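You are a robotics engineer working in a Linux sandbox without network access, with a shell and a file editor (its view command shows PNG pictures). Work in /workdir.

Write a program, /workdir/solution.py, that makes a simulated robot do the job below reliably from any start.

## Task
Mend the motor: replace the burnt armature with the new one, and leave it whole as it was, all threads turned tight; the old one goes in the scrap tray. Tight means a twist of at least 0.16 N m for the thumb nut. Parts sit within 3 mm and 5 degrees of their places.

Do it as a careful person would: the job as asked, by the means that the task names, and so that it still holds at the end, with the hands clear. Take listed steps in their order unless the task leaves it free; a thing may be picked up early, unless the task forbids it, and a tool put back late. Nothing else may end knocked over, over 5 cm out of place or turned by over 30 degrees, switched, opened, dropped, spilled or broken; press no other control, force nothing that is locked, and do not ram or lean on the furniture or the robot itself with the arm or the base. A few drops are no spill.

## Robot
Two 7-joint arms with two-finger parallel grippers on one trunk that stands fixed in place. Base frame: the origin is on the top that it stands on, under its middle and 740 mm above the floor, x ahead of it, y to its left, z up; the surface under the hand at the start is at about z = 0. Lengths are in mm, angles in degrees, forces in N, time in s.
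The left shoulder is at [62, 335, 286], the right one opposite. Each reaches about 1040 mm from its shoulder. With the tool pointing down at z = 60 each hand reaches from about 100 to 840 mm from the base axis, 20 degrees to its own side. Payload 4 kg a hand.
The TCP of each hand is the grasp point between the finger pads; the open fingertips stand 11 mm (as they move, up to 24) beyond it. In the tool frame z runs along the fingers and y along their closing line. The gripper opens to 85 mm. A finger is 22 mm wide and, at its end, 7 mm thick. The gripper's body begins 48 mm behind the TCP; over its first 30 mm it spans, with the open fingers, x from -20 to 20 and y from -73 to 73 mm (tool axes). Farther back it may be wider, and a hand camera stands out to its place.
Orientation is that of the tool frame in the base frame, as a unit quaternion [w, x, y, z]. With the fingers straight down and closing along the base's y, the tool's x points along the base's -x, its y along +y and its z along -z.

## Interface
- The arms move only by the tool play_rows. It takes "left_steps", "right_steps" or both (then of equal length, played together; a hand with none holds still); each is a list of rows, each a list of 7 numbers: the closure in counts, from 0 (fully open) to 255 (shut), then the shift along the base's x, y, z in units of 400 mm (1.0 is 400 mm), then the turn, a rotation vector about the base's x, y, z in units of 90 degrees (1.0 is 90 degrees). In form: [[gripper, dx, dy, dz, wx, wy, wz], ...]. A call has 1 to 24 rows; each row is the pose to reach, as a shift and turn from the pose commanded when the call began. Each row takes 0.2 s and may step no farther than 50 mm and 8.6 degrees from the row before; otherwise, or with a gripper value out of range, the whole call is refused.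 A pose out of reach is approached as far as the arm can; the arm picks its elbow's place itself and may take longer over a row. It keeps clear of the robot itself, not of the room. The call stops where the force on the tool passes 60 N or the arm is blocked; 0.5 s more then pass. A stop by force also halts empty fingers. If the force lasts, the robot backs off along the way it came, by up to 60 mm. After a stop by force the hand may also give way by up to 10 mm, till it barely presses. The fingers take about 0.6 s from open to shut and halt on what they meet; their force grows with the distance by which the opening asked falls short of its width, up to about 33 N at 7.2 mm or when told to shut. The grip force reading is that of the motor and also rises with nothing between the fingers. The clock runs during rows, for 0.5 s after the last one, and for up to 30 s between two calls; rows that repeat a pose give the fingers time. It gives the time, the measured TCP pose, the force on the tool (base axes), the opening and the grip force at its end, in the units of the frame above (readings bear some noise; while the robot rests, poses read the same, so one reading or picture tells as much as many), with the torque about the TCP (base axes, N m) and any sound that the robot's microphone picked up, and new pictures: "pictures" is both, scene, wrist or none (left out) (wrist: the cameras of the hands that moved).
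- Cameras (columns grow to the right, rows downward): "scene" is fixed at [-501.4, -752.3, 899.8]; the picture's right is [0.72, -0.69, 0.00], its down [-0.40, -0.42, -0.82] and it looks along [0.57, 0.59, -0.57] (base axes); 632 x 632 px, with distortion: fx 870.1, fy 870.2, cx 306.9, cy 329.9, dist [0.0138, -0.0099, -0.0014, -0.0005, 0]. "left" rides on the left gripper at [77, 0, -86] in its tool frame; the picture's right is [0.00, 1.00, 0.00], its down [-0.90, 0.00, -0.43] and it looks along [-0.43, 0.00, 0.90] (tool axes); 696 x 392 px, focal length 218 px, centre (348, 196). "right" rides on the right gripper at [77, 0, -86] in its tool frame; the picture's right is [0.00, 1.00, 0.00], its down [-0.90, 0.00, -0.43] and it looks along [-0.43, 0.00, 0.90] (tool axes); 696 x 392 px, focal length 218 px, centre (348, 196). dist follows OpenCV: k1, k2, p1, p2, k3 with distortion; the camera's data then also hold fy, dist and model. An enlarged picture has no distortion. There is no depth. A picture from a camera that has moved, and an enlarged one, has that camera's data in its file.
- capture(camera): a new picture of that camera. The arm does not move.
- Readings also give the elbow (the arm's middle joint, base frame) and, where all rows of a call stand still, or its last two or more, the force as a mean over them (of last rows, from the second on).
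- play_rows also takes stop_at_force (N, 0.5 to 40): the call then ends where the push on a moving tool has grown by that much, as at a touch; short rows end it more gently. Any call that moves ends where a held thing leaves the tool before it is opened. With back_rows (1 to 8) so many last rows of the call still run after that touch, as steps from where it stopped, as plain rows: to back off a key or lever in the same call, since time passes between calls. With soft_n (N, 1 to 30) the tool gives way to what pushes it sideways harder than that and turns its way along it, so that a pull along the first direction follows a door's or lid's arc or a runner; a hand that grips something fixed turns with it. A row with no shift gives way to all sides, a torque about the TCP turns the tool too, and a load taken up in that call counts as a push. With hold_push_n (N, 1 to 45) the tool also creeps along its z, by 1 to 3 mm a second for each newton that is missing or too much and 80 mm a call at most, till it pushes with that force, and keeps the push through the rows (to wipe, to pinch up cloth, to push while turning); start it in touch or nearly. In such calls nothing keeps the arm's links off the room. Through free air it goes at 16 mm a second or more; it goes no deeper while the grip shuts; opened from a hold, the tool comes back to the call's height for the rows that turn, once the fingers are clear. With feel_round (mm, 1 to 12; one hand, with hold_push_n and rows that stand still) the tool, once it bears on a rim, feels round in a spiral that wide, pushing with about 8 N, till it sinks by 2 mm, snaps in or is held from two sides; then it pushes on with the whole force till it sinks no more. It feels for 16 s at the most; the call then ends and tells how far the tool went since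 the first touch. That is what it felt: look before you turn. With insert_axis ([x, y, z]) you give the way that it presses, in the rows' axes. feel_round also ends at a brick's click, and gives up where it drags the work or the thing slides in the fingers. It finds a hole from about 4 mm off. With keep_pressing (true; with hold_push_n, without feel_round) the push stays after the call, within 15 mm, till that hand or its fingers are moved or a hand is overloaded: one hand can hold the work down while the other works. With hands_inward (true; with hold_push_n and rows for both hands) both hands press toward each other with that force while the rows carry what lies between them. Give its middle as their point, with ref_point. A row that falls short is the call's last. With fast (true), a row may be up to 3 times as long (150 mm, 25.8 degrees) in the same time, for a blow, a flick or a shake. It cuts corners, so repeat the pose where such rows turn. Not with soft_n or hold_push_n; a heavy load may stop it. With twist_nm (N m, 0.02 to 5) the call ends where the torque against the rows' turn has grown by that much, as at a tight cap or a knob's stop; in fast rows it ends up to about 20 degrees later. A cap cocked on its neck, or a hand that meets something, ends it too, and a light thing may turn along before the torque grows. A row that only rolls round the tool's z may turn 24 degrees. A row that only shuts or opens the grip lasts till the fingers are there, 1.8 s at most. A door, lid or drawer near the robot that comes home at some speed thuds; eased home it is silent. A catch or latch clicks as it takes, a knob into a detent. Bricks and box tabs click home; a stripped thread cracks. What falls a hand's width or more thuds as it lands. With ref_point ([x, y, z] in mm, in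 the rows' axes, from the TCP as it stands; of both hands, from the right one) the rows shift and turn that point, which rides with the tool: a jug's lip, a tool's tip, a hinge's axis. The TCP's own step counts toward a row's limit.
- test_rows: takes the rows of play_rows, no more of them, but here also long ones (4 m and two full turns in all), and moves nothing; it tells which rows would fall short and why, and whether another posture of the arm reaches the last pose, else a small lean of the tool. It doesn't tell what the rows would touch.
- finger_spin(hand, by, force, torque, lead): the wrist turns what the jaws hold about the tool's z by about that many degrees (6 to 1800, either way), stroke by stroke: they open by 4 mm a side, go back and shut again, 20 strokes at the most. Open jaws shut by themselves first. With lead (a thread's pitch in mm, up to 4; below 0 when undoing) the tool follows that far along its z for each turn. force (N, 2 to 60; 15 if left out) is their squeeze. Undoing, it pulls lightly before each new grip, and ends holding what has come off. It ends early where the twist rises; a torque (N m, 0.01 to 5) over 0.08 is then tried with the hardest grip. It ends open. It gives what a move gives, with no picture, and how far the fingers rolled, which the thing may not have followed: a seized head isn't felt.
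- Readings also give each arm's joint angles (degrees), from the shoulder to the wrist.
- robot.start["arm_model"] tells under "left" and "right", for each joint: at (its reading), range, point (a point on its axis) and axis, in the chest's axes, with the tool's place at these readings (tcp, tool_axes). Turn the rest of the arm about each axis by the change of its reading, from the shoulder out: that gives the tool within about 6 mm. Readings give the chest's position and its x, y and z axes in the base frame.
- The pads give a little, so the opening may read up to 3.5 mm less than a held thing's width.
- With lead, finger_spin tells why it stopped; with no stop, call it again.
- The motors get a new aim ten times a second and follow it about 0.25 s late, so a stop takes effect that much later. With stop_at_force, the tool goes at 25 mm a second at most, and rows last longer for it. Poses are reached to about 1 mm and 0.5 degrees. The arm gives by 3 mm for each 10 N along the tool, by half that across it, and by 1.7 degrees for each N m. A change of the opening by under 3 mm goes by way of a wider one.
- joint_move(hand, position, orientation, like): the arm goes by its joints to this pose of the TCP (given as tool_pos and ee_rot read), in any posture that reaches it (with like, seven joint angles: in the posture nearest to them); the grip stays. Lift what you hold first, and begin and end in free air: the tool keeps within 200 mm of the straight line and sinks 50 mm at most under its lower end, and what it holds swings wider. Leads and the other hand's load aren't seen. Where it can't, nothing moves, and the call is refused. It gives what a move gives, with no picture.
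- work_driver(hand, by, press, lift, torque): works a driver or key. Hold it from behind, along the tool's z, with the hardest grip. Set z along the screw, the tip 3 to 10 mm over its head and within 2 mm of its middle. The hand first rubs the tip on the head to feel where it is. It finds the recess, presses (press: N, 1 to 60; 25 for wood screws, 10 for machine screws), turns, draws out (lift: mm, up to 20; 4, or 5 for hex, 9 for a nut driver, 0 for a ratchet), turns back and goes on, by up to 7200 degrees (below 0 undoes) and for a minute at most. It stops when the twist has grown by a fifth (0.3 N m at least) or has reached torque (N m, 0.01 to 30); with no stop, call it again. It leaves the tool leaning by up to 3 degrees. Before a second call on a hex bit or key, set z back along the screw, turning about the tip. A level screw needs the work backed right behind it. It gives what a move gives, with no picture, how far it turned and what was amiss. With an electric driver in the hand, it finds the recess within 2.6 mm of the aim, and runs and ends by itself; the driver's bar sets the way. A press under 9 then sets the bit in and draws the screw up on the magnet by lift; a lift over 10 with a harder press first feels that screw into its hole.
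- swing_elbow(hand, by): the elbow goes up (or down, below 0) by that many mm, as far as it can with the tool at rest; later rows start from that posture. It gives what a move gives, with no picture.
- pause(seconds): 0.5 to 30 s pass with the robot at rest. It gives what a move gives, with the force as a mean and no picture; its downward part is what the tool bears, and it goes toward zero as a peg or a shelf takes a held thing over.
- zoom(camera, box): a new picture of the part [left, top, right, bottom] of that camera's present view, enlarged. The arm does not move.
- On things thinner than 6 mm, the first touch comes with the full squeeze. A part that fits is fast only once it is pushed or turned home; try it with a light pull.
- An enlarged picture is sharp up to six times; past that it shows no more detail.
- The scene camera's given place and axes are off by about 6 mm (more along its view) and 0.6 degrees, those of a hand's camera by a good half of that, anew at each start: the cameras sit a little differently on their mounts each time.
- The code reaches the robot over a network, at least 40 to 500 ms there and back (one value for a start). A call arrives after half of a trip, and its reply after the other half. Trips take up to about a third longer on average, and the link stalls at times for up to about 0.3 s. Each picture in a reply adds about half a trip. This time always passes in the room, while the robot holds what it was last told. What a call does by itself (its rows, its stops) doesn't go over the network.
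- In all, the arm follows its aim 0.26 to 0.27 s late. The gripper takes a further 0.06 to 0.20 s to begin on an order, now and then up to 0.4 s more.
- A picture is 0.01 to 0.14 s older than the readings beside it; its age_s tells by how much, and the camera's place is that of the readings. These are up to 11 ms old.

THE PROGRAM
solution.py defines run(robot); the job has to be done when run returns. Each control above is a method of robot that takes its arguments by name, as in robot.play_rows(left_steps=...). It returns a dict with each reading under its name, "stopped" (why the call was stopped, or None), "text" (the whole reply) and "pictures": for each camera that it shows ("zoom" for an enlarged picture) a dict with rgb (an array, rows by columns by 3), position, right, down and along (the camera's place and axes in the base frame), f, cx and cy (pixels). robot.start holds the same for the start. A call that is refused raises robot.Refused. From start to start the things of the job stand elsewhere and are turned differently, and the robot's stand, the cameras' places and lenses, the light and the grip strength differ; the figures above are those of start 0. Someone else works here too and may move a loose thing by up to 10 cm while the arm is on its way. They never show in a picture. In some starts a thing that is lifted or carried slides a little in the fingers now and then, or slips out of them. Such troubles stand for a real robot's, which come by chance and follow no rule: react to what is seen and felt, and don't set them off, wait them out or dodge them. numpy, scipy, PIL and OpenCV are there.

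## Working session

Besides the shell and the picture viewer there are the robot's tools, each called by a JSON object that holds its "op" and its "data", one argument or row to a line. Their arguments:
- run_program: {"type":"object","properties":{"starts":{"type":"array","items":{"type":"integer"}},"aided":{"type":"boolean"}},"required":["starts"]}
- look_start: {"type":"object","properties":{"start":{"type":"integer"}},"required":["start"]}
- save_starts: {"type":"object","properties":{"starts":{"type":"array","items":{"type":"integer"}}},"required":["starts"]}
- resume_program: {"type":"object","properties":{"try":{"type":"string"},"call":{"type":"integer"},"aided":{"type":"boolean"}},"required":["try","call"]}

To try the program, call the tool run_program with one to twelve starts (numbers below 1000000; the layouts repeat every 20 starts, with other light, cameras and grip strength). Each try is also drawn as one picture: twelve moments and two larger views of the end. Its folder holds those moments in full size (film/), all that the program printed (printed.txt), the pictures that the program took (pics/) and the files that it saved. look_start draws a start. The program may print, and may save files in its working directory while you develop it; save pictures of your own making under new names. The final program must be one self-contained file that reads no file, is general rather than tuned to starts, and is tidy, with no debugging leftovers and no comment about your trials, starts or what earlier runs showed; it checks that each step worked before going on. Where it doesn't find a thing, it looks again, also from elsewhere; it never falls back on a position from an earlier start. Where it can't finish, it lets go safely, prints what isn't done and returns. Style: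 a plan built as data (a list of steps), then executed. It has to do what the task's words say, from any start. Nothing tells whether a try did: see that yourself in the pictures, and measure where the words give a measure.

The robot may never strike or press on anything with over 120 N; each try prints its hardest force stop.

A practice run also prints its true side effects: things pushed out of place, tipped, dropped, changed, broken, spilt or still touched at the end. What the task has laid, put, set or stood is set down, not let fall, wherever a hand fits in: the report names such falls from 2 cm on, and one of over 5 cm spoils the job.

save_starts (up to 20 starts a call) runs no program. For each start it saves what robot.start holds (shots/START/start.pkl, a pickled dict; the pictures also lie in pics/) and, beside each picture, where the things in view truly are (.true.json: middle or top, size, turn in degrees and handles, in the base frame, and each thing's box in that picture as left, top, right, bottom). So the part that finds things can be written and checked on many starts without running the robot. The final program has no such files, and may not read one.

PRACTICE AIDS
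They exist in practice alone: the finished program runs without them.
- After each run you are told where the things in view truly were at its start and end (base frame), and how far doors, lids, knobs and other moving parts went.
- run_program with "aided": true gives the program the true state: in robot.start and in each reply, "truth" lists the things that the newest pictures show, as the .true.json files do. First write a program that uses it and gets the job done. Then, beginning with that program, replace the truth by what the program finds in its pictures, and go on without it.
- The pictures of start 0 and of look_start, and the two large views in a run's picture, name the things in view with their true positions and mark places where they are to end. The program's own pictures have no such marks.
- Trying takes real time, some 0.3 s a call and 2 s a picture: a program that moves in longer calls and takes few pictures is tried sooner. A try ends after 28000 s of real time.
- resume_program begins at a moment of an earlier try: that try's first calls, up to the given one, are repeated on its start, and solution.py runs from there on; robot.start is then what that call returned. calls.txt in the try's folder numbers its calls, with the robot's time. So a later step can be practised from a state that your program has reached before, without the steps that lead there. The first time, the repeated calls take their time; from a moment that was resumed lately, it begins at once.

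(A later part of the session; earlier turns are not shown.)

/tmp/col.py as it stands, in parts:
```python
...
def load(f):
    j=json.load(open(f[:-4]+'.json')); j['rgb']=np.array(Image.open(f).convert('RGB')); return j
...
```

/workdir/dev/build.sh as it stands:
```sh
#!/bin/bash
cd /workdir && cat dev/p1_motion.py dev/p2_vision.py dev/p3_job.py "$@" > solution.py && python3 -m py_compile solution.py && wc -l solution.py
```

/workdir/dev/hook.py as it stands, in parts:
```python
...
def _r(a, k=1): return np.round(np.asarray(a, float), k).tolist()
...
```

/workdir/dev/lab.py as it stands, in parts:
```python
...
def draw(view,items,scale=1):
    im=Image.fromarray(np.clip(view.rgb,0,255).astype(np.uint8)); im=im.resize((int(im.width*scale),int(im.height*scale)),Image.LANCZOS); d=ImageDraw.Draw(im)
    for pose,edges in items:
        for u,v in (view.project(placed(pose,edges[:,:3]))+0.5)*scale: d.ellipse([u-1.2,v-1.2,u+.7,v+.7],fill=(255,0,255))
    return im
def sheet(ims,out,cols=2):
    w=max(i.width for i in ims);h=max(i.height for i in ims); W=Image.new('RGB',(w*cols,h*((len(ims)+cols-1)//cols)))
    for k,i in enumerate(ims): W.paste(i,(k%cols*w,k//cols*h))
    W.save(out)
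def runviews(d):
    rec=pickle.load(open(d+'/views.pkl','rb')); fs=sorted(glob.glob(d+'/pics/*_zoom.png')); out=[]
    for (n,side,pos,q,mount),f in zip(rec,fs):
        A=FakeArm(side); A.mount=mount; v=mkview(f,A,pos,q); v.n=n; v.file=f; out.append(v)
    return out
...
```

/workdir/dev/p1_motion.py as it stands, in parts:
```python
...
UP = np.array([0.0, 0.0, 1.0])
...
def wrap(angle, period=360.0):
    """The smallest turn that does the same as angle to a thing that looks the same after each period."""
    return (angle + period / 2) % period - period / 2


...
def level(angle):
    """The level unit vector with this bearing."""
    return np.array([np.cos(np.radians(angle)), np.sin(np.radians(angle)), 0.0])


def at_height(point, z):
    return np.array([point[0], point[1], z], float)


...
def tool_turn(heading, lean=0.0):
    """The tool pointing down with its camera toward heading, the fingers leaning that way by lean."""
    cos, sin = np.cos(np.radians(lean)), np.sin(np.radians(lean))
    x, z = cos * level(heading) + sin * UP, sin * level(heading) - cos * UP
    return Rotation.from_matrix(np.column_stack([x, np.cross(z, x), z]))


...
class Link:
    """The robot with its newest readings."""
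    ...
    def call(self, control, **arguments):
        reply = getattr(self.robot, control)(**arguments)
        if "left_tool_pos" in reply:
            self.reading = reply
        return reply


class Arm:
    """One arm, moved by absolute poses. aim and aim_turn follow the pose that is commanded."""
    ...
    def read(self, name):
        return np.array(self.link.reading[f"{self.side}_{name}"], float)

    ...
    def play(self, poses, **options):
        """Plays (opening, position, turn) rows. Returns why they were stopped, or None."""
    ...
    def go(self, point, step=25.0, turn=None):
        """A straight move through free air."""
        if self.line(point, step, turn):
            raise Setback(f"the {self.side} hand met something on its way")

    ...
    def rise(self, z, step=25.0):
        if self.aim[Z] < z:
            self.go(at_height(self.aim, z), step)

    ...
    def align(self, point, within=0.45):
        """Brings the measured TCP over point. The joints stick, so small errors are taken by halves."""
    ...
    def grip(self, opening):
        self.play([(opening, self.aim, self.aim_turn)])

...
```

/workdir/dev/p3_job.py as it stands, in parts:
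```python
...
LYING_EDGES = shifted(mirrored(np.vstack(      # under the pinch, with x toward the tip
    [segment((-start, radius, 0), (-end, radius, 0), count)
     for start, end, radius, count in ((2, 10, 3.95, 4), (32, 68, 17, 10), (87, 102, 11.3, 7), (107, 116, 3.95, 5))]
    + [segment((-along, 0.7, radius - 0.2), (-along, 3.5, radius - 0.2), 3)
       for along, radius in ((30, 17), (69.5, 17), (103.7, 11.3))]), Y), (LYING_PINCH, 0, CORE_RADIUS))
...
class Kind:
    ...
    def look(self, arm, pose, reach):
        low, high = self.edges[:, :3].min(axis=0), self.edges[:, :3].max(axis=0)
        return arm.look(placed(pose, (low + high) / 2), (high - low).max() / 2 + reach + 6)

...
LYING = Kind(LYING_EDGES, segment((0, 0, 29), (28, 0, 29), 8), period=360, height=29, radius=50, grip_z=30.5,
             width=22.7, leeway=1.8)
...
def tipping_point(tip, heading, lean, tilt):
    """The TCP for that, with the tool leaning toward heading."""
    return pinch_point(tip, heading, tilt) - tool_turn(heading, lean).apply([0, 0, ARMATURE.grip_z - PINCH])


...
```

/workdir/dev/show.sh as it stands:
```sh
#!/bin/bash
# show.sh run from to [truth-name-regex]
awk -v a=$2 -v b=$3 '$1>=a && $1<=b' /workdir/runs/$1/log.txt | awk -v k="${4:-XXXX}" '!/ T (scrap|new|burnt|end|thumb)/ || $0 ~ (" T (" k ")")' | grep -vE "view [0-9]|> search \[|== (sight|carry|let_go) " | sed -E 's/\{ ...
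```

View /workdir/runs/024_start69/film.png

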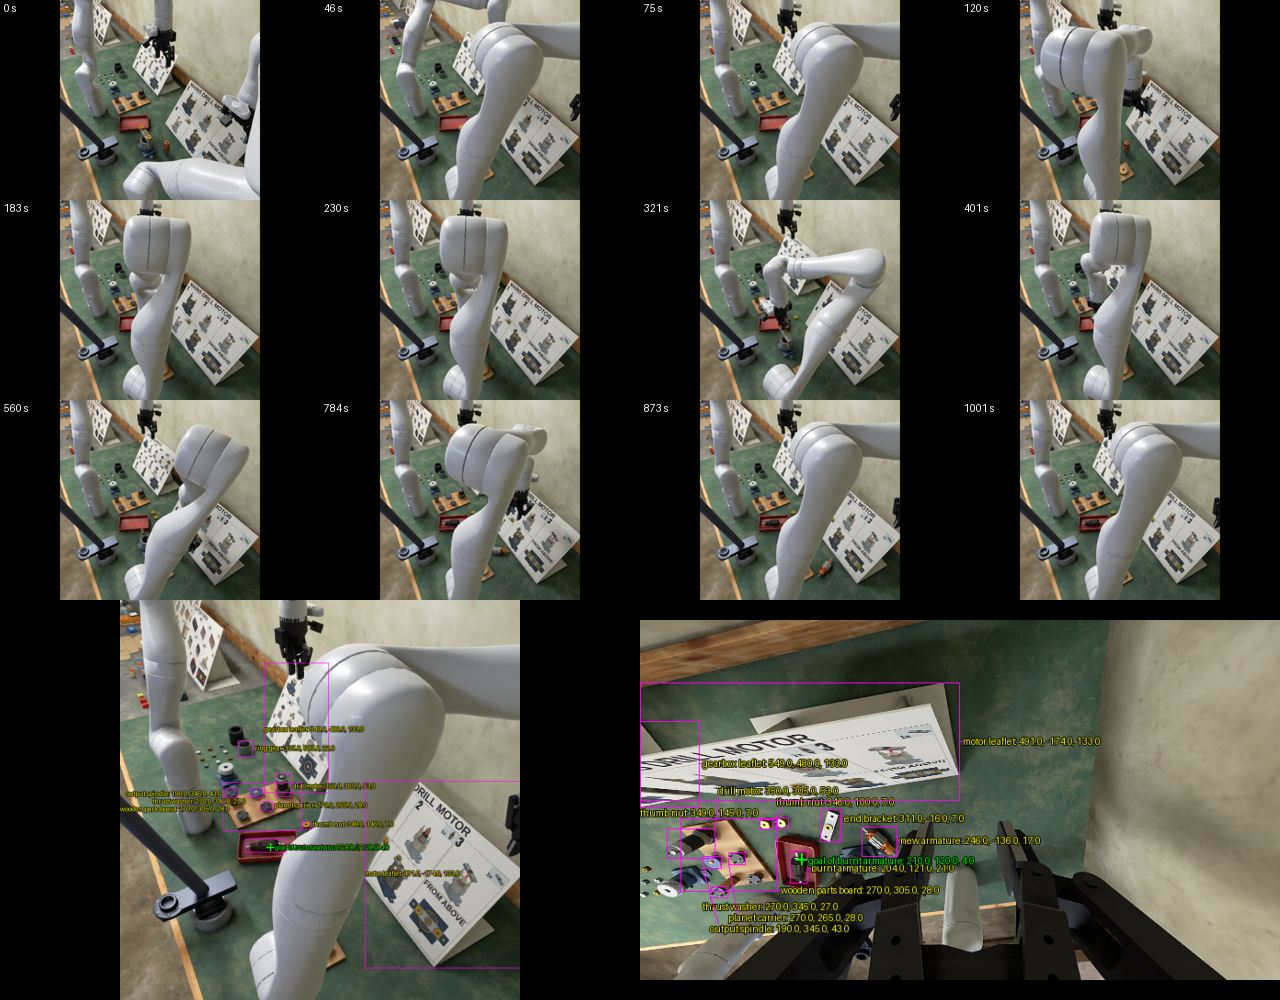

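```bash
cd /workdir && W=190 dev/show.sh 024_start69 236 319 "new" | cut -c1-175 | awk '{ if ($0 ~ / T new/) { k=$5 $6 $7 $8 $9; if (k==last) next; last=k }; print }' | sed -E 's/ J \[[^]]*\]//' | head -120
```

```text
 236 661.1 r 10 6.0 [272.4, -137.7, 111.8] F [-1.2, -0.7, 0.3] T [0.02, 0.01, 0.02] gap 38.3 0.1 
 236 661.1 T new armature [272, -138, 59] -86.0 0
 237 661.1 > refine [[271.78, -137.26, 0, 0], 0.95]
 238 662.9 r 1 [271.5, -137, 112.1] F [-0.2, 0, 0.1] T [0.01, 0.03, -0.01] gap 38.3 0.1 
 239 664.3 r 1 [271.6, -137, 112.1] F [0.6, 0.3, 0.1] T [0.01, 0.05, 0] gap 26.1 0.0 
 240 665.7 r 1 [271.6, -137, 112.1] F [0.6, 0.4, 0.3] T [0, -0.01, -0.03] gap 22.7 34.7 
 240 665.7 == lift ['right', 'new armature', '']
 241 668.1 r 7 [271.8, -137.6, 274.3] F [0.2, -0.1, -3.2] T [0, 0, 0] gap 22.7 34.3 
 241 668.1 T new armature [272, -138, 221] -86.0 0
 242 670.8 r 14 [289, -131, 274.3] F [0.8, 0, 0.7] T [0.01, 0.03, 0] gap 0.0 25.1 stopped in row 9 (right hand): the held thing left the tool; th
 242 670.8 T new armature [278, -135, 59] -113.0 0
 242 670.8 !! carry Setback('what the right hand held has slipped out')
 242 670.8 == recover []
 242 670.8 == back_off []
 243 672.5 r 1 [288.9, -131.1, 274.2] F [0.7, 0.1, 0.7] T [0, -0.02, 0.02] gap 34.9 0.1 
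 243 672.5 == find ['new armature']
 244 673.7 r 1 [288.3, -131.6, 301.1] F [-0.1, -0.8, -0.2] T [-0.01, 0, -0.01] gap 34.9 0.2 
 245 676.1 r 7 [281.8, -127.9, 299.9] F [0, 0.3, 0.7] T [-0.03, 0.02, 0.01] gap 34.9 0.0 
 246 676.1 > refine [[278.37, -135.21, 0, 0], 0.9]
 246 676.1 == take ['new armature']
 246 676.1 == reach_round ['new armature']
 246 676.1 == approach ['new armature']
 247 680.7 r 14 [277.7, -135.7, 189.7] F [-1.2, -0.2, -0.5] T [0.01, -0.02, 0] gap 38.9 0.0 
 248 680.7 > refine [[278.13, -134.63, 0, 0], 0.95]
 249 682.8 r 2 [278, -134.6, 149.4] F [-0.3, -0.2, 0.8] T [0.02, -0.01, 0.01] gap 38.9 0.1 
 250 682.8 > refine [[277.82, -134.47, 0, 0], 0.92]
 251 686.6 r 10 6.0 [278.6, -134.3, 111.4] F [0.1, 0.7, 0.1] T [-0.01, -0.02, 0.02] gap 38.9 0.1 
 252 686.6 > refine [[278.11, -134.1, 0, 0], 0.93]
 253 688.5 r 1 [278.5, -134.5, 111.6] F [0.3, -0.2, 0.2] T [0, -0.05, -0.04] gap 38.9 0.2 
 254 689.8 r 1 [278.5, -134.5, 111.6] F [0.2, 0.1, -0.2] T [0.01, 0.01, -0.05] gap 38.9 0.0 
 255 691.0 r 1 [277.6, -134.2, 111.5] F [0.5, 0.4, -0.2] T [-0.01, 0, 0.02] gap 38.9 0.0 
 256 692.2 r 1 [277.7, -134.3, 111.5] F [-0.3, 1.7, 0] T [-0.02, -0.03, 0.02] gap 38.9 0.0 
 257 693.3 r 1 [278.6, -134.7, 111.5] F [-0.3, 0.3, -1.1] T [0.02, -0.01, 0.02] gap 38.9 0.0 
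 258 694.7 r 1 [278.5, -134.7, 111.4] F [0.1, -0.2, -0.5] T [0.01, 0.01, -0.02] gap 26.7 0.1 
 259 696.3 r 1 [278.4, -134.7, 111.4] F [-0.1, 0.1, 0.4] T [0.01, 0, 0.01] gap 23.0 34.8 
 259 696.3 == lift ['right', 'new armature', '']
 260 698.6 r 7 [277.3, -133.6, 274.2] F [-0.6, -0.1, -4.2] T [-0.01, 0.03, -0.01] gap 23.0 35.1 
 260 698.6 T new armature [277, -134, 222] -113.0 0
 261 702.4 r 14 [304.7, -124.3, 274.3] F [-0.1, 0.2, 0.3] T [0.01, -0.01, 0.01] gap 0.4 28.0 ['heard: thud']
 261 702.4 T new armature [305, -126, 59] 164.0 4
 261 702.4 !! carry Setback('the new armature has slipped out of the fingers')
 261 702.4 == recover []
 261 702.4 == back_off []
 262 704.0 r 1 [304.6, -124.3, 274.1] F [0.4, 0.4, 0.7] T [0, 0.01, 0.01] gap 34.7 0.0 
 262 704.0 T new armature [332, -159, 17] -127.0 90
 262 704.0 == find ['new armature']
 263 705.3 r 1 [304.8, -124.1, 300.2] F [0.5, -0.7, 0.9] T [0.01, 0.01, 0] gap 34.7 0.0 
 264 706.8 r 2 [283.4, -129, 299.5] F [-0.3, -0.2, 0.4] T [0.01, 0, 0] gap 34.7 0.0 
 265 706.8 > refine [[265.08, -141.88, 0, 0], 0.08]
 266 709.2 r 3 [282.8, -129.1, 380.5] F [-0.3, -0.1, 0.7] T [0.03, -0.03, 0.01] gap 34.7 0.0 
 267 712.0 joint r 0 [463.9, -401.9, 380] F [0.6, -0.2, -0.4] T [-0.03, 0, 0.04] gap 34.7 0.0 
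 268 715.0 r 9 [310.6, -249.1, 340.1] F [0.2, -0.5, -0.2] T [0.01, -0.04, 0.06] gap 34.7 0.0 
 270 718.5 r 8 [252.4, -49.6, 339.4] F [-0.1, 0.2, 0.8] T [0.03, 0, 0.01] gap 34.7 0.1 
 272 721.8 r 7 [252.1, 151.1, 339.5] F [-0.2, 0.6, 0.1] T [0.04, -0.03, -0.03] gap 34.7 0.0 
 274 727.5 r 13 [206.1, 168.9, 300.7] F [0.7, -0.7, -1.2] T [-0.01, 0.01, -0.02] gap 34.7 0.1 
 275 727.5 > refine [[224.28, 243.99, 0, 0], 0.13]
 276 734.5 r 16 [365.2, -184.2, 299.4] F [-0.5, 0.1, 1] T [0.02, -0.02, 0.02] gap 34.7 0.0 
 277 734.5 > refine [[365.03, -184.09, 0, 142.56], 0.83]
 277 734.5 == take ['new armature']
 277 734.5 == reach_round ['new armature']
 277 734.5 == approach ['new armature']
 278 740.5 r 21 [364.9, -183.5, 190] F [0, 0.3, 0] T [0, 0, -0.02] gap 38.8 0.2 
 279 740.5 > refine [[364.87, -183.13, 0, 143.68], 0.86]
 280 743.6 r 6 [364.5, -182.2, 61] F [0, -0.4, -0.7] T [0.01, 0, 0.01] gap 38.8 0.1 
 281 743.6 > refine [[364.99, -183.08, 0, 143.56], 0.81]
 282 747.2 r 8 6.0 [364.7, -183.2, 30.7] F [0.2, 0.9, 0.3] T [-0.01, 0.04, 0.03] gap 38.8 0.0 
 283 747.2 > refine [[364.51, -183.49, 0, 143.42], 0.54]
 283 747.2 !! sight Setback('the new armature is not where it was')
 283 747.2 !! reach_round Setback('the new armature is not where it was')
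 283 747.2 !! take Setback('the new armature is not where it was')
 283 747.2 == recover []
 283 747.2 == back_off []
 284 752.2 r 16 [365.1, -183.3, 191] F [1, -0.2, 0.3] T [-0.03, 0.05, 0] gap 38.8 0.0 
 284 752.2 == find ['new armature']
 285 753.8 r 3 [364.9, -182.4, 300.8] F [-0.9, -0.3, 0.8] T [-0.01, 0.05, 0.01] gap 38.8 0.1 
 286 758.9 r 21 [365.6, -184.3, 300.2] F [-0.3, 0.6, -0.4] T [0.02, -0.01, -0.02] gap 38.8 0.1 
 287 758.9 > refine [[365.3, -183.81, 0, 142.59], 0.81]
 287 758.9 == take ['new armature']
 287 758.9 == reach_round ['new armature']
 287 758.9 == approach ['new armature']
 288 765.0 r 21 [365.5, -184, 190.6] F [0, 0, -0.1] T [0.02, 0.05, -0.01] gap 38.8 0.1 
 289 765.0 > refine [[365.64, -183.41, 0, 143.53], 0.83]
 290 768.0 r 6 [365.5, -183.1, 60.9] F [0.8, -0.4, 0.3] T [-0.02, 0, 0.04] gap 38.8 0.0 
 291 768.0 > refine [[365, -182.92, 0, 143.98], 0.7]
 292 771.7 r 8 6.0 [366.1, -183.7, 30.1] F [0.1, -0.9, 0.2] T [-0.01, -0.01, 0.03] gap 38.8 0.0 
 293 771.7 > refine [[364.72, -183.1, 0, 141.49], 0.53]
 293 771.7 !! sight Setback('the new armature is not where it was')
 293 771.7 !! reach_round Setback('the new armature is not where it was')
 293 771.7 !! take Setback('the new armature is not where it was')
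 293 771.7 == recover []
 293 771.7 == back_off []
 294 776.8 r 16 [365.8, -183.8, 189.7] F [-0.5, -0.1, -0.2] T [-0.03, -0.01, 0] gap 38.8 0.0 
 294 776.8 == find ['new armature']
 295 778.4 r 3 [366.2, -183.1, 300.5] F [0.2, 0.1, -0.4] T [0.01, 0.03, 0.02] gap 38.8 0.1 
 296 783.6 r 21 [365.1, -183.5, 299.7] F [-0.1, -0.1, -0.8] T [0, -0.01, 0.03] gap 38.8 0.2 
 297 783.6 > refine [[364.65, -183.46, 0, 142.6], 0.83]
 297 783.6 == take ['new armature']
 297 783.6 == reach_round ['new armature']
 297 783.6 == approach ['new armature']
 298 789.7 r 21 [365, -183.3, 189.7] F [0.4, -0.1, 0.2] T [0, 0, -0.03] gap 38.8 0.1 
 299 789.7 > refine [[364.89, -183.26, 0, 143.8], 0.86]
 300 792.7 r 6 [364.9, -183.4, 60.8] F [0.3, 0.4, 0.4] T [-0.01, -0.01, -0.01] gap 38.8 0.1 
 301 792.7 > refine [[364.63, -183, 0, 143.56], 0.79]
 302 796.2 r 8 6.0 [365.4, -182.8, 30] F [0.7, -0.2, 0.4] T [-0.02, 0, -0.02] gap 38.8 0.1 
 303 796.2 > refine [[364.51, -182.79, 0, 142.78], 0.57]
 304 798.4 r 1 [365.5, -183.9, 30.5] F [-0.9, -1.1, -0.7] T [-0.02, 0.02, -0.02] gap 38.8 0.1 
 305 799.6 r 1 [364.1, -183.4, 30.4] F [-0.1, 0.3, -0.8] T [0.04, -0.03, -0.01] gap 38.8 0.0 
 306 800.8 r 1 [364.9, -182.4, 30.6] F [0.2, 0.1, 0.3] T [0.03, 0.01, 0.01] gap 38.8 0.0 
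 307 802.1 r 1 [364.9, -182.5, 30.6] F [-0.2, 0.8, -0.2] T [0.01, 0, -0.01] gap 38.8 0.1 
 308 803.3 r 1 [363.9, -182.5, 31.6] F [-0.7, -0.4, 0.8] T [-0.01, 0.03, 0.01] gap 38.8 0.0 
 309 804.9 r 1 [364, -182.6, 31.5] F [-0.4, 1.1, 0.4] T [-0.01, -0.01, 0] gap 26.8 0.1 
 309 804.9 == hoist ['right', 'new armature']
 310 806.3 r 1 [364.1, -182.5, 31.6] F [-0.3, -0.2, 0.3] T [0.02, 0.02, 0] gap 22.6 13.5 
 311 812.1 r 24 [363.9, -183.4, 126.1] F [-0.2, -0.4, -2.9] T [-0.08, -0.09, 0.02] gap 22.5 12.7 
 311 812.1 T new armature [340, -166, 87] -137.0 42
 312 816.3 r 16 [363.5, -183.1, 190] F [0.1, -0.2, -2.9] T [-0.03, -0.07, -0.02] gap 22.5 12.6 
 312 816.3 T new armature [340, -166, 151] -137.0 42
 313 817.5 r 1 [363.6, -183.1, 190.2] F [0.1, 0.4, -3.5] T [-0.06, -0.08, -0.01] gap 22.5 34.4 
 314 819.3 r 4 [363.7, -182.4, 274.5] F [-1.8, -0.2, -3.4] T [-0.06, -0.04, 0] gap 22.5 33.6 
 314 819.3 T new armature [340, -165, 235] -137.0 42
```

```bash
cd /workdir && W=190 dev/show.sh 024_start69 335 390 "new" | cut -c1-175 | awk '{ if ($0 ~ / T new/) { k=$5 $6 $7 $8 $9; if (k==last) next; last=k }; print }' | sed -E 's/ J \[[^]]*\]//' | grep -v "!!" | head -100
```

```text
 335 867.6 T new armature [309, -253, 17] 111.0 90
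 335 867.6 > refine [[270.5, -270.05, 0, 22.13], 0.64]
 335 867.6 == seat ['new armature']
 335 867.6 == take ['new armature']
 335 867.6 == reach_round ['new armature']
 335 867.6 == approach ['new armature']
 336 870.1 r 3 [347.9, -247.3, 379.4] F [-0.1, 0.4, -0.4] T [-0.04, 0.01, -0.01] gap 40.3 0.1 
 337 872.9 joint r 0 [463.8, -400.9, 379.6] F [-0.1, 0, -0.5] T [0, 0, 0.02] gap 40.3 0.1 
 338 879.5 l 24 [378.6, -178.4, 219.7] F [0.1, -0.2, 1] T [-0.01, -0.03, 0.01] gap 38.4 0.1 
 339 882.0 l 7 [271.9, -269.8, 189.5] F [-0.4, 0.1, -0.2] T [-0.01, -0.01, 0.03] gap 38.4 0.0 
 340 882.0 > refine [[270.76, -268.57, 0, 22.06], 0.71]
 341 885.8 l 6 [270.6, -268.7, 61.8] F [-0.7, -0.2, -0.3] T [0, 0.02, -0.02] gap 38.4 0.0 
 342 885.8 > refine [[270.54, -267.37, 0, 21.17], 0.83]
 343 889.2 l 8 6.0 [270.3, -269.3, 30.6] F [-0.3, 1.2, -0.5] T [0, -0.03, 0.01] gap 38.4 0.2 
 344 889.2 > refine [[270.6, -267.4, 0, 20.97], 0.79]
 345 891.2 l 1 [270.2, -267.9, 30.8] F [0, -0.3, 0.2] T [-0.01, 0, 0] gap 38.4 0.1 
 346 892.5 l 1 [270.5, -267.1, 30.8] F [0, 0.2, -0.4] T [-0.03, -0.01, 0.01] gap 38.4 0.1 
 347 893.9 l 1 [270.4, -267.3, 30.9] F [0, 0, -0.4] T [-0.03, 0.02, 0.01] gap 26.2 0.0 
 347 893.9 == hoist ['left', 'new armature']
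 348 895.3 l 1 [270.4, -267.5, 30.9] F [0.1, -0.1, 0.1] T [-0.04, -0.02, -0.01] gap 22.6 13.1 
 348 895.3 T new armature [309, -252, 17] 111.0 90
 349 901.2 l 24 [270.7, -267.3, 126.9] F [0.8, 0, -4.1] T [0.01, 0.1, 0.01] gap 22.6 13.0 
 349 901.2 T new armature [288, -260, 77] 101.0 11
 350 905.4 l 16 [270.6, -267.2, 190.5] F [-0.3, -0.6, -3.4] T [-0.02, 0.06, 0.01] gap 22.6 13.0 
 350 905.4 T new armature [288, -260, 141] 101.0 11
 351 906.9 l 1 [270.8, -267.2, 190] F [0.9, -0.2, -2.7] T [-0.02, 0.06, 0.01] gap 22.6 33.6 
 351 906.9 T new armature [288, -260, 140] 101.0 11
 352 908.7 l 4 [270.9, -266.8, 274.4] F [-0.3, -0.2, -3.3] T [-0.02, 0.08, -0.01] gap 22.6 33.8 
 352 908.7 T new armature [288, -260, 225] 101.0 11
 353 912.2 l 12 [200.3, -59.1, 274.3] F [1.2, 0.7, -3.3] T [-0.09, 0.04, -0.02] gap 22.6 33.3 
 353 912.2 T new armature [200, -40, 224] 169.0 11
 353 912.2 == sight_in_hand ['new armature']
 354 912.2 T new armature [200, -41, 224] 169.0 11
 354 912.2 > refine [[200.29, -47.85, 162.37, -209.91], 0.55]
 354 912.2 > refine [[200.26, -47.96, 162.37, -209.91], 0.53]
 354 912.2 == recover []
 354 912.2 == back_off []
 354 912.2 == seat ['new armature']
 354 912.2 == take ['new armature']
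 355 914.3 l 2 [200, -59.4, 274.2] F [-0.5, -0.3, -3.2] T [-0.04, -0.04, -0.01] gap 22.6 33.9 
 355 914.3 == sight_in_hand ['new armature']
 356 914.3 > refine [[199.92, -48.22, 162.29, -209.91], 0.53]
 356 914.3 > refine [[199.96, -48.26, 162.29, -209.91], 0.57]
 357 916.4 l 1 [200, -71.3, 274.7] F [0.4, -0.5, -3.3] T [-0.06, 0, -0.01] gap 22.6 33.4 
 357 916.4 T new armature [200, -53, 225] 169.0 11
 358 920.6 l 16 4.0 [200.5, -71.9, 211] F [0.5, 0, -3.3] T [-0.02, 0.02, 0] gap 22.6 34.2 
 358 920.6 T new armature [200, -53, 161] 169.0 10
 359 921.9 l 1 [200.4, -72, 211.1] F [0.1, -0.1, -3.7] T [-0.07, 0.03, -0.01] gap 22.6 33.3 
 360 923.0 l 1 [200.7, -71.5, 211.1] F [-1.5, -2.4, -4] T [-0.24, 0.02, 0] gap 22.6 33.5 
 361 924.3 l 1 [200.4, -70.4, 211.4] F [-0.4, -2.4, -3.3] T [-0.28, -0.04, -0.02] gap 22.6 33.6 
 362 925.6 l 1 [200.5, -70.7, 211.3] F [0.1, -0.6, -3.2] T [-0.18, -0.02, -0.03] gap 22.6 33.4 
 363 926.7 l 1 [200.5, -70.7, 211.3] F [-0.4, -1.3, -4.2] T [-0.13, 0.06, 0.01] gap 22.6 33.0 
 364 928.9 l 24 10 [199.4, -71.8, 204.9] F [0.4, -1.1, -1.8] T [-0.12, -0.05, -0.01] gap 22.6 32.9 stopped in row 5 (left hand): the force on th
 364 928.9 T new armature [199, -53, 155] 169.0 11
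 365 937.1 l 2 {'hold_push_n': 8, 'feel_round': 4.0} [197.9, -77.6, 198.2] F [0.1, 0.5, -2.4] T [-0.12, 0.02, 0] gap 22.6 33.8 stopped in row 2 
 365 937.1 T new armature [197, -57, 149] 171.0 13
 365 937.1 == recover []
 365 937.1 == back_off []
 366 939.7 l 8 [197.2, -77.8, 273.5] F [0.1, -0.6, -2.9] T [-0.08, -0.01, -0.02] gap 22.6 33.6 
 366 939.7 T new armature [196, -57, 224] 171.0 13
 366 939.7 == seat ['new armature']
 366 939.7 == take ['new armature']
 367 941.1 l 2 [200, -60.8, 273.2] F [0.8, 1.3, -3.1] T [-0.07, -0.03, 0] gap 22.6 33.0 
 367 941.1 T new armature [200, -42, 223] 169.0 10
 367 941.1 == sight_in_hand ['new armature']
 368 941.1 T new armature [200, -42, 224] 169.0 11
 368 941.1 > refine [[199.86, -49.31, 161.47, -209.89], 0.55]
 368 941.1 > refine [[199.9, -49.15, 161.29, -209.89], 0.57]
 369 943.0 l 1 [200.2, -72.6, 273.2] F [0.4, 0, -3.2] T [-0.1, 0.02, -0.02] gap 22.6 33.6 
 369 943.0 T new armature [200, -54, 224] 169.0 11
 370 947.0 l 16 4.0 [199.9, -71.2, 221.2] F [0.3, -0.5, -2.8] T [-0.02, 0.02, -0.01] gap 22.6 33.6 stopped in row 15 (left hand): the force on t
 370 947.0 T new armature [200, -52, 172] 169.0 11
 371 965.8 l 2 {'hold_push_n': 8, 'feel_round': 4.0} [197, -77.4, 197.9] F [0.7, 0.3, -2.5] T [-0.08, 0.04, 0] gap 22.6 32.9 stopped in row 2 (l
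 371 965.8 T new armature [197, -57, 149] 172.0 13
 371 965.8 == recover []
 371 965.8 == back_off []
 372 968.5 l 8 [197.3, -77.9, 274.1] F [-0.9, -0.3, -3.5] T [-0.05, -0.02, 0.01] gap 22.6 32.9 
 372 968.5 T new armature [197, -57, 225] 172.0 13
 372 968.5 == seat ['new armature']
 372 968.5 == take ['new armature']
 373 969.9 l 2 [200.5, -59.8, 274.1] F [-0.2, 1, -3.8] T [-0.06, 0, 0] gap 22.6 33.1 
 373 969.9 T new armature [200, -39, 225] 170.0 13
 373 969.9 == sight_in_hand ['new armature']
 374 969.9 > refine [[200.64, -46.21, 160.58, -209.8], 0.48]
 374 969.9 > refine [[200.49, -47.87, 162.19, -209.8], 0.55]
 374 969.9 == recover []
 374 969.9 == back_off []
 374 969.9 == seat ['new armature']
 374 969.9 == take ['new armature']
 375 972.0 l 2 [200.2, -60.1, 273.9] F [0.3, -0.3, -3.8] T [-0.04, 0.05, 0.01] gap 22.6 32.8 
 375 972.0 == sight_in_hand ['new armature']
 376 972.0 > refine [[200.43, -47.12, 160.76, -209.94], 0.52]
 376 972.0 > refine [[200.54, -48.23, 161.99, -209.94], 0.42]
 376 972.0 == recover []
 376 972.0 == back_off []
 377 973.9 l 1 [200.2, -60.1, 273.7] F [-0.3, -0.4, -3] T [-0.05, 0.02, 0.02] gap 22.6 33.1 
 377 973.9 == seat ['new armature']
 377 973.9 == take ['new armature']
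 378 975.4 l 2 [200.2, -60.1, 273.7] F [0.4, 0.3, -3.4] T [-0.08, -0.02, 0] gap 22.6 33.2 
 378 975.4 == sight_in_hand ['new armature']
```

```bash
cd /workdir
cat > dev/t_stand.py <<'EOF'

def run(robot):
    link = Link(robot); arm = Arm.__new__(Arm); arm.link, arm.side, arm.sign = link, "left", -1
    arm.opening = 26.7; arm.aim, arm.aim_turn = arm.pos, arm.turn
    arm.mount = [v for v in _pk.load(open("/workdir/runs/020_start42/views.pkl", "rb")) if v[1] == "left"][-1][4]
    arm.camera = link.call("capture", camera="left")["pictures"]["left"]
    def tr(tag, look=False):
        if look: arm.look(arm.pos - 30 * UP, 55)
        rep = link.call("capture", camera="left")
        t = [(t["centre"], t["yaw"], t["tilt"]) for t in rep["truth"] if t["name"] == "new armature"]
        if tag: print(tag, len(_ST["views"]) - 1, t, _r(arm.pos), arm.gap, arm.read("gripper_force"))
        return t[0]
    heading = -122.9
    for pinch, squeeze in ((105, 2.5), (105, 3.5), (107, 2.5), (107, 3.5), (103, 2.5), (103, 3.5), (105, 1.8), (105, 5)):
        c, yaw, tilt = tr("")
        if tilt < 80: break
        heading += wrap(yaw + 90 - heading, 180)
        start = at_height(c, 30.5) - (pinch - 59) * level(heading)
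        arm.grip(40); arm.go(start, 5, turn=tool_turn(heading)); arm.align(start); arm.grip(26.7)
        arm.grip(22.7 - squeeze); arm.rise(130, 4); tr(f"{pinch} {squeeze}", True)
        tip = at_height(start + 75 * level(heading), 0)
        arm.go(at_height(tip, 130), 10, turn=tool_turn(heading, 15))
        arm.play([(arm.opening, tipping_point(tip + 22 * level(heading), heading, 15, tilt), arm.aim_turn) for tilt in np.linspace(15, 86, 24)], stop_at_force=10.0)
        arm.grip(40); arm.rise(60)
EOF
dev/build.sh dev/hook.py dev/t_stand.py
```

```text
1258 solution.py
```

{"op": "resume_program", "data": {
  "try": "020_start42",
  "call": 96,
  "aided": true
}}

```text
start 42: the program crashed; ended at 182 s after 11 calls; force stops 0; side effects: none; picture: runs/025_start42/film.png
truly, at the start (base frame, mm): new armature middle [190.0, -197.0, 59.0], turned 88.0 degrees; end bracket middle [200.0, 40.0, 129.0], turned -90.0 degrees; thumb nut middle [200.0, 76.0, 139.0], turned -90.0 degrees; thumb nut middle [200.0, 4.0, 139.0], turned -90.0 degrees; burnt armature middle [200.0, 40.0, 75.0], turned -90.0 degrees; scrap tray top [286.0, 190.0, 4.0], turned -104.0 degrees; scrap tray middle [286.0, 190.0, 14.0], turned -104.0 degrees; motor leaflet middle [535.0, 35.0, 133.0], turned -98.0 degrees; drill motor middle [350.0, 405.0, 53.0], turned 90.0 degrees; planet carrier middle [270.0, 365.0, 28.0], turned 140.0 degrees; planet carrier middle [190.0, 365.0, 28.0], turned 115.0 degrees; wooden armature block middle [210.0, -115.0, 14.0], turned -90.0 degrees; wooden parts board middle [270.0, 405.0, 28.0], turned -90.0 degrees; thrust washer middle [270.0, 445.0, 27.0], turned 90.0 degrees; output spindle middle [190.0, 445.0, 43.0],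 turned 90.0 degrees
truly, at the end (base frame, mm): new armature middle [297.0, -75.0, 17.0], turned 136.0 degrees; end bracket middle [200.0, 40.0, 129.0], turned -90.0 degrees; thumb nut middle [200.0, 76.0, 139.0], turned -90.0 degrees; thumb nut middle [200.0, 4.0, 139.0], turned -90.0 degrees; burnt armature middle [200.0, 40.0, 75.0], turned -90.0 degrees; scrap tray top [286.0, 190.0, 4.0], turned -104.0 degrees; motor leaflet middle [535.0, 35.0, 133.0], turned -98.0 degrees; wooden armature block middle [210.0, -115.0, 14.0], turned -90.0 degrees; scrap tray middle [286.0, 190.0, 14.0], turned -104.0 degrees; planet carrier middle [270.0, 365.0, 28.0], turned 140.0 degrees; planet carrier middle [190.0, 365.0, 28.0], turned 115.0 degrees; drill motor middle [350.0, 405.0, 53.0], turned 90.0 degrees
105 2.5 0 [([379.0, 16.0, 77.0], 113.0, 4)] [388.1, 28.6, 129.9] 22.4 7.9
Traceback (most recent call last):
  File "solution.py", line 1256, in run
    arm.go(at_height(tip, 130), 10, turn=tool_turn(heading, 15))
    ~~~~~~^^^^^^^^^^^^^^^^^^^^^^^^^^^^^^^^^^^^^^^^^^^^^^^^^^^^^^
  File "solution.py", line 188, in go
    if self.line(point, step, turn):
       ~~~~~~~~~^^^^^^^^^^^^^^^^^^^
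  File "solution.py", line 183, in line
    return self.play([(self.opening, start + (point - start) * share,
           ~~~~~~~~~^^^^^^^^^^^^^^^^^^^^^^^^^^^^^^^^^^^^^^^^^^^^^^^^^
  File "solution.py", line 170, in play
    raise Setback(f"what the {self.side} hand held has slipped out")
<run_path>.Setback: what the left hand held has slipped out
```

```bash
cd /workdir
cat > /tmp/h.py <<'EOF'
import sys; sys.path.insert(0,'/workdir/dev')
from lab import *
d='/workdir/runs/024_start69'
vs={v.n:v for v in runviews(d)}
ims=[]
for n,p in ((279,(364.87,-183.13,0,143.68)),(281,(365,-183.1,0,143.6)),(283,(364.5,-183.5,0,143.4)),(344,(270.6,-267.4,0,21))):
    ims.append(draw(vs[n],[(np.array(p),LYING_EDGES)],1))
sheet(ims,'/tmp/h.png')
EOF
python3 /tmp/h.py; grep -E "T (motor|.*leaflet)" runs/024_start69/log.txt | head -3; ls runs/024_start69
```

```text
calls.txt
film
film.png
log.txt
pics
printed.txt
solution.py
views.pkl
```

View /tmp/h.png

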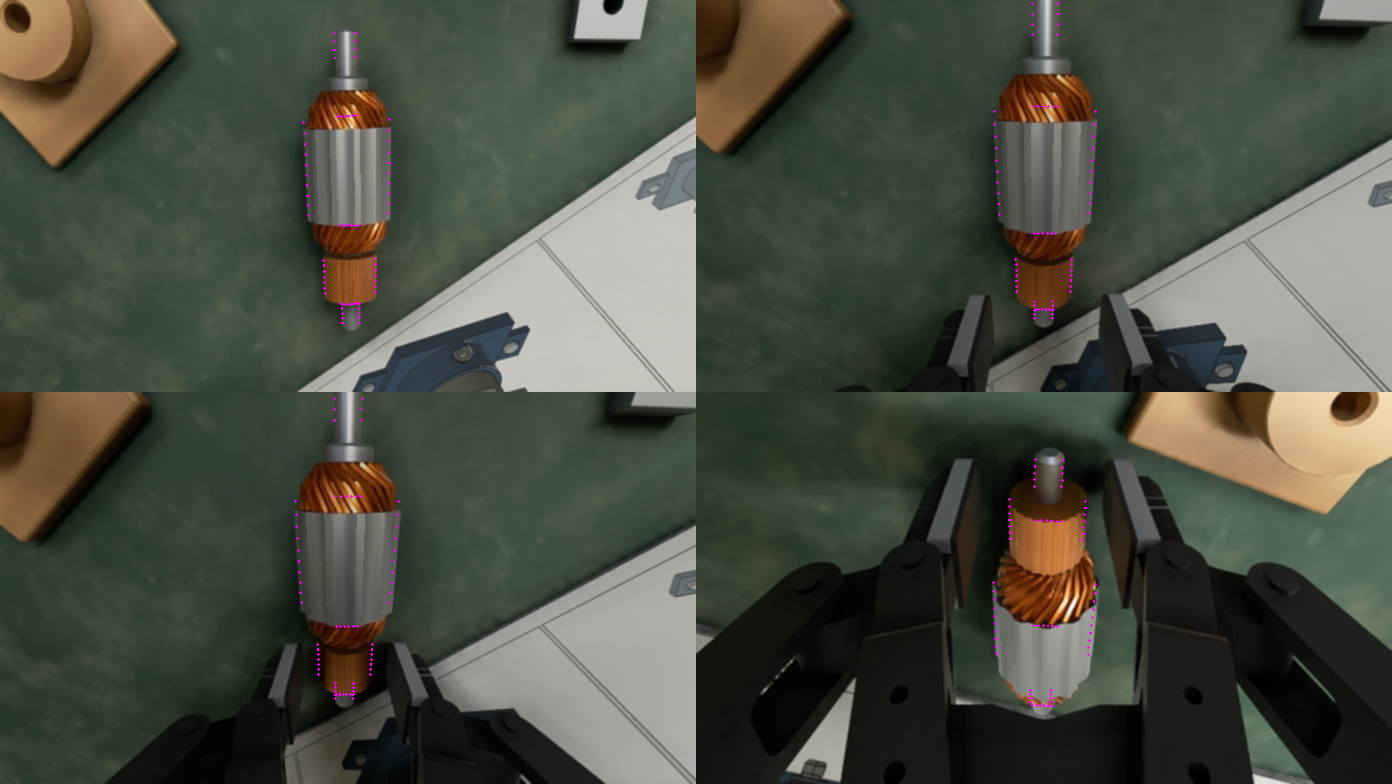

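```bash
cd /workdir && for r in 017_start40 017_start42 024_start69; do echo "## $r"; n=$(grep -m1 -nE "left the tool|slipped" runs/$r/log.txt | cut -d: -f2 | awk '{print $1}'); W=200 dev/show.sh $r $((n-3)) $((n+6)) "thumb|new" | sed -E 's/ J \[[^]]*\]//; s/ T \[[^]]*\]//' | awk '{ if ($0 ~ / T (new|thumb)/) { k=$5 $6 $7 $8 $9; if (k in seen) next; seen[k]=1 }; print }' | grep -v "!!" | cut -c1-170; done
```

```text
## 017_start40
 219 544.7 r 1 [330.4, 20.6, 28.2] F [0.4, 0.1, 0] gap 39.7 0.1 
 219 544.7 T new armature [200, -60, 75] 142.0 0
 219 544.7 T thumb nut [330, -125, 7] 16.0 0
 219 544.7 T thumb nut [330, 20, 7] 154.0 0
 220 545.9 r 1 [330.2, 19.9, 27.9] F [-0.4, -0.1, 0.7] gap 27.8 0.1 
 221 547.4 r 1 [330.2, 19.9, 27.8] F [-0.8, -0.8, -0.4] gap 24.3 40.1 
 221 547.4 == lift ['right', 'first nut']
 222 550.1 r 7 [331.2, 18.1, 189.6] F [-0.6, 0.3, -0.1] gap 0.0 28.4 stopped in row 7 (right hand): the held thing left the tool; the commanded pose
 222 550.1 T thumb nut [324, 22, 7] 171.0 0
 222 550.1 == recover []
 223 551.1 r 1 [331.2, 18.1, 189.4] F [-0.2, 1, 0] gap 0.0 28.3 
 224 552.5 l 1 [463.8, 401.7, 380.4] F [-0.8, 1.1, -0.6] gap 47.1 0.1 
 224 552.5 == seat ['first nut']
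 224 552.5 == take ['first nut']
 225 554.6 r 6 [199.1, -96.5, 190.3] F [-0.8, -0.1, 0.5] gap 0.0 28.6 
 225 554.6 == recover []
 226 556.0 r 1 [199.4, -96.1, 190.2] F [-0.3, 0.6, 0.1] gap 12.2 0.1 
 227 557.2 l 1 [463.8, 401.7, 380.3] F [0.3, -0.2, -0.5] gap 59.6 0.1 
 227 557.2 == seat ['first nut']
 227 557.2 == take ['first nut']
 227 557.2 == approach ['first nut']
 228 559.1 r 5 [200.1, -96.5, 380.1] F [-0.1, -0.8, 0.5] gap 12.2 0.1 
## 017_start42
 189 450.6 l 1 [189.6, -197, 111.9] F [0, -0.1, -0.6] gap 38.6 0.1 
 189 450.6 T new armature [190, -197, 59] 88.0 0
 189 450.6 T thumb nut [324, -171, 7] 2.0 0
 189 450.6 T thumb nut [336, -26, 7] 21.0 0
 190 451.6 l 1 [189.6, -197, 111.9] F [-0.5, 0, -0.5] gap 26.7 0.0 
 191 452.6 l 1 [189.7, -197, 111.9] F [0, -0.4, 0.4] gap 22.5 30.6 
 191 452.6 == lift ['left', 'new armature']
 192 454.4 l 7 [189, -197.7, 229.8] F [0, 0.7, 0.2] gap 0.0 25.3 stopped in row 7 (left hand): the held thing left the tool; the commanded pose 
 192 454.4 T new armature [189, -194, 59] 92.0 0
 192 454.4 == recover []
 193 455.4 r 1 [463.5, -401.1, 379.9] F [-0.1, -0.7, 0.1] gap 46.9 0.0 
 194 456.9 l 5 [189.2, -198.3, 271.5] F [0.1, -0.5, 0.5] gap 0.0 25.0 
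 194 456.9 == seat ['new armature']
 194 456.9 == take ['new armature']
 195 459.3 l 9 [202.4, 40.2, 271.7] F [-1, 0.2, 0.3] gap 0.0 25.1 
 195 459.3 == recover []
 196 460.5 r 1 [463.6, -401.1, 379.7] F [0.2, -1.2, 0.1] gap 58.8 0.0 
 197 461.4 l 1 [202.3, 40.3, 271.6] F [-0.6, 0.9, 0] gap 12.2 0.0 
 197 461.4 == seat ['new armature']
 197 461.4 == take ['new armature']
 197 461.4 == approach ['new armature']
 198 462.7 l 3 [198.7, 39.4, 377.9] F [0.5, 0.1, 0.2] gap 12.2 0.0 
## 024_start69
 105 375.9 r 22 [200.1, -23.9, 166.4] F [-0.1, -1.8, -0.5] gap 23.5 34.2 
 105 375.9 T new armature [272, -138, 59] -86.0 0
 105 375.9 T thumb nut [200, -24, 145] -91.0 0
 105 375.9 T thumb nut [346, 100, 7] -121.0 0
 106 380.9 r 20 [200.5, -23.7, 166.6] F [-0.6, 0.2, 0.8] gap 23.5 34.7 
 106 380.9 T thumb nut [200, -24, 145] 149.0 0
 106 380.9 == lift ['right', 'second nut', '']
 107 383.5 r 8 6.0 [200.6, -23.6, 177.6] F [-0.3, -0.1, 0.2] gap 0.2 28.1 
 107 383.5 T thumb nut [200, -24, 145] 146.0 0
 108 384.7 r 1 [200.5, -23.7, 176.9] F [-0.5, -0.1, 0.3] gap 0.2 27.8 stopped in row 1 (right hand): the held thing left the tool; the commanded 
 108 384.7 == recover []
 108 384.7 == back_off []
 109 386.3 r 1 [200.6, -23.6, 177.2] F [-0.2, -0.4, -0.2] gap 34.7 0.0 
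 110 387.8 r 2 [200.4, -23.9, 190.9] F [0.1, 0, -0.2] gap 34.7 0.0 
 110 387.8 == find ['second nut']
 111 389.4 r 3 [200.8, -24.2, 301.4] F [-0.8, -0.2, -0.9] gap 34.7 0.0 
 112 394.6 r 21 [199.7, -23.6, 300.2] F [1.3, 0.9, -0.5] gap 34.7 0.0 
 113 394.6 > refine [[200.5, -23.76, 138.5, 0], 0.87]
 113 394.6 == unscrew ['second nut']
 113 394.6 == come_to_nut ['second nut', '']
 114 400.5 r 21 [200.7, -24.1, 190.3] F [0.2, 0.3, -0.1] gap 34.7 0.1 
```

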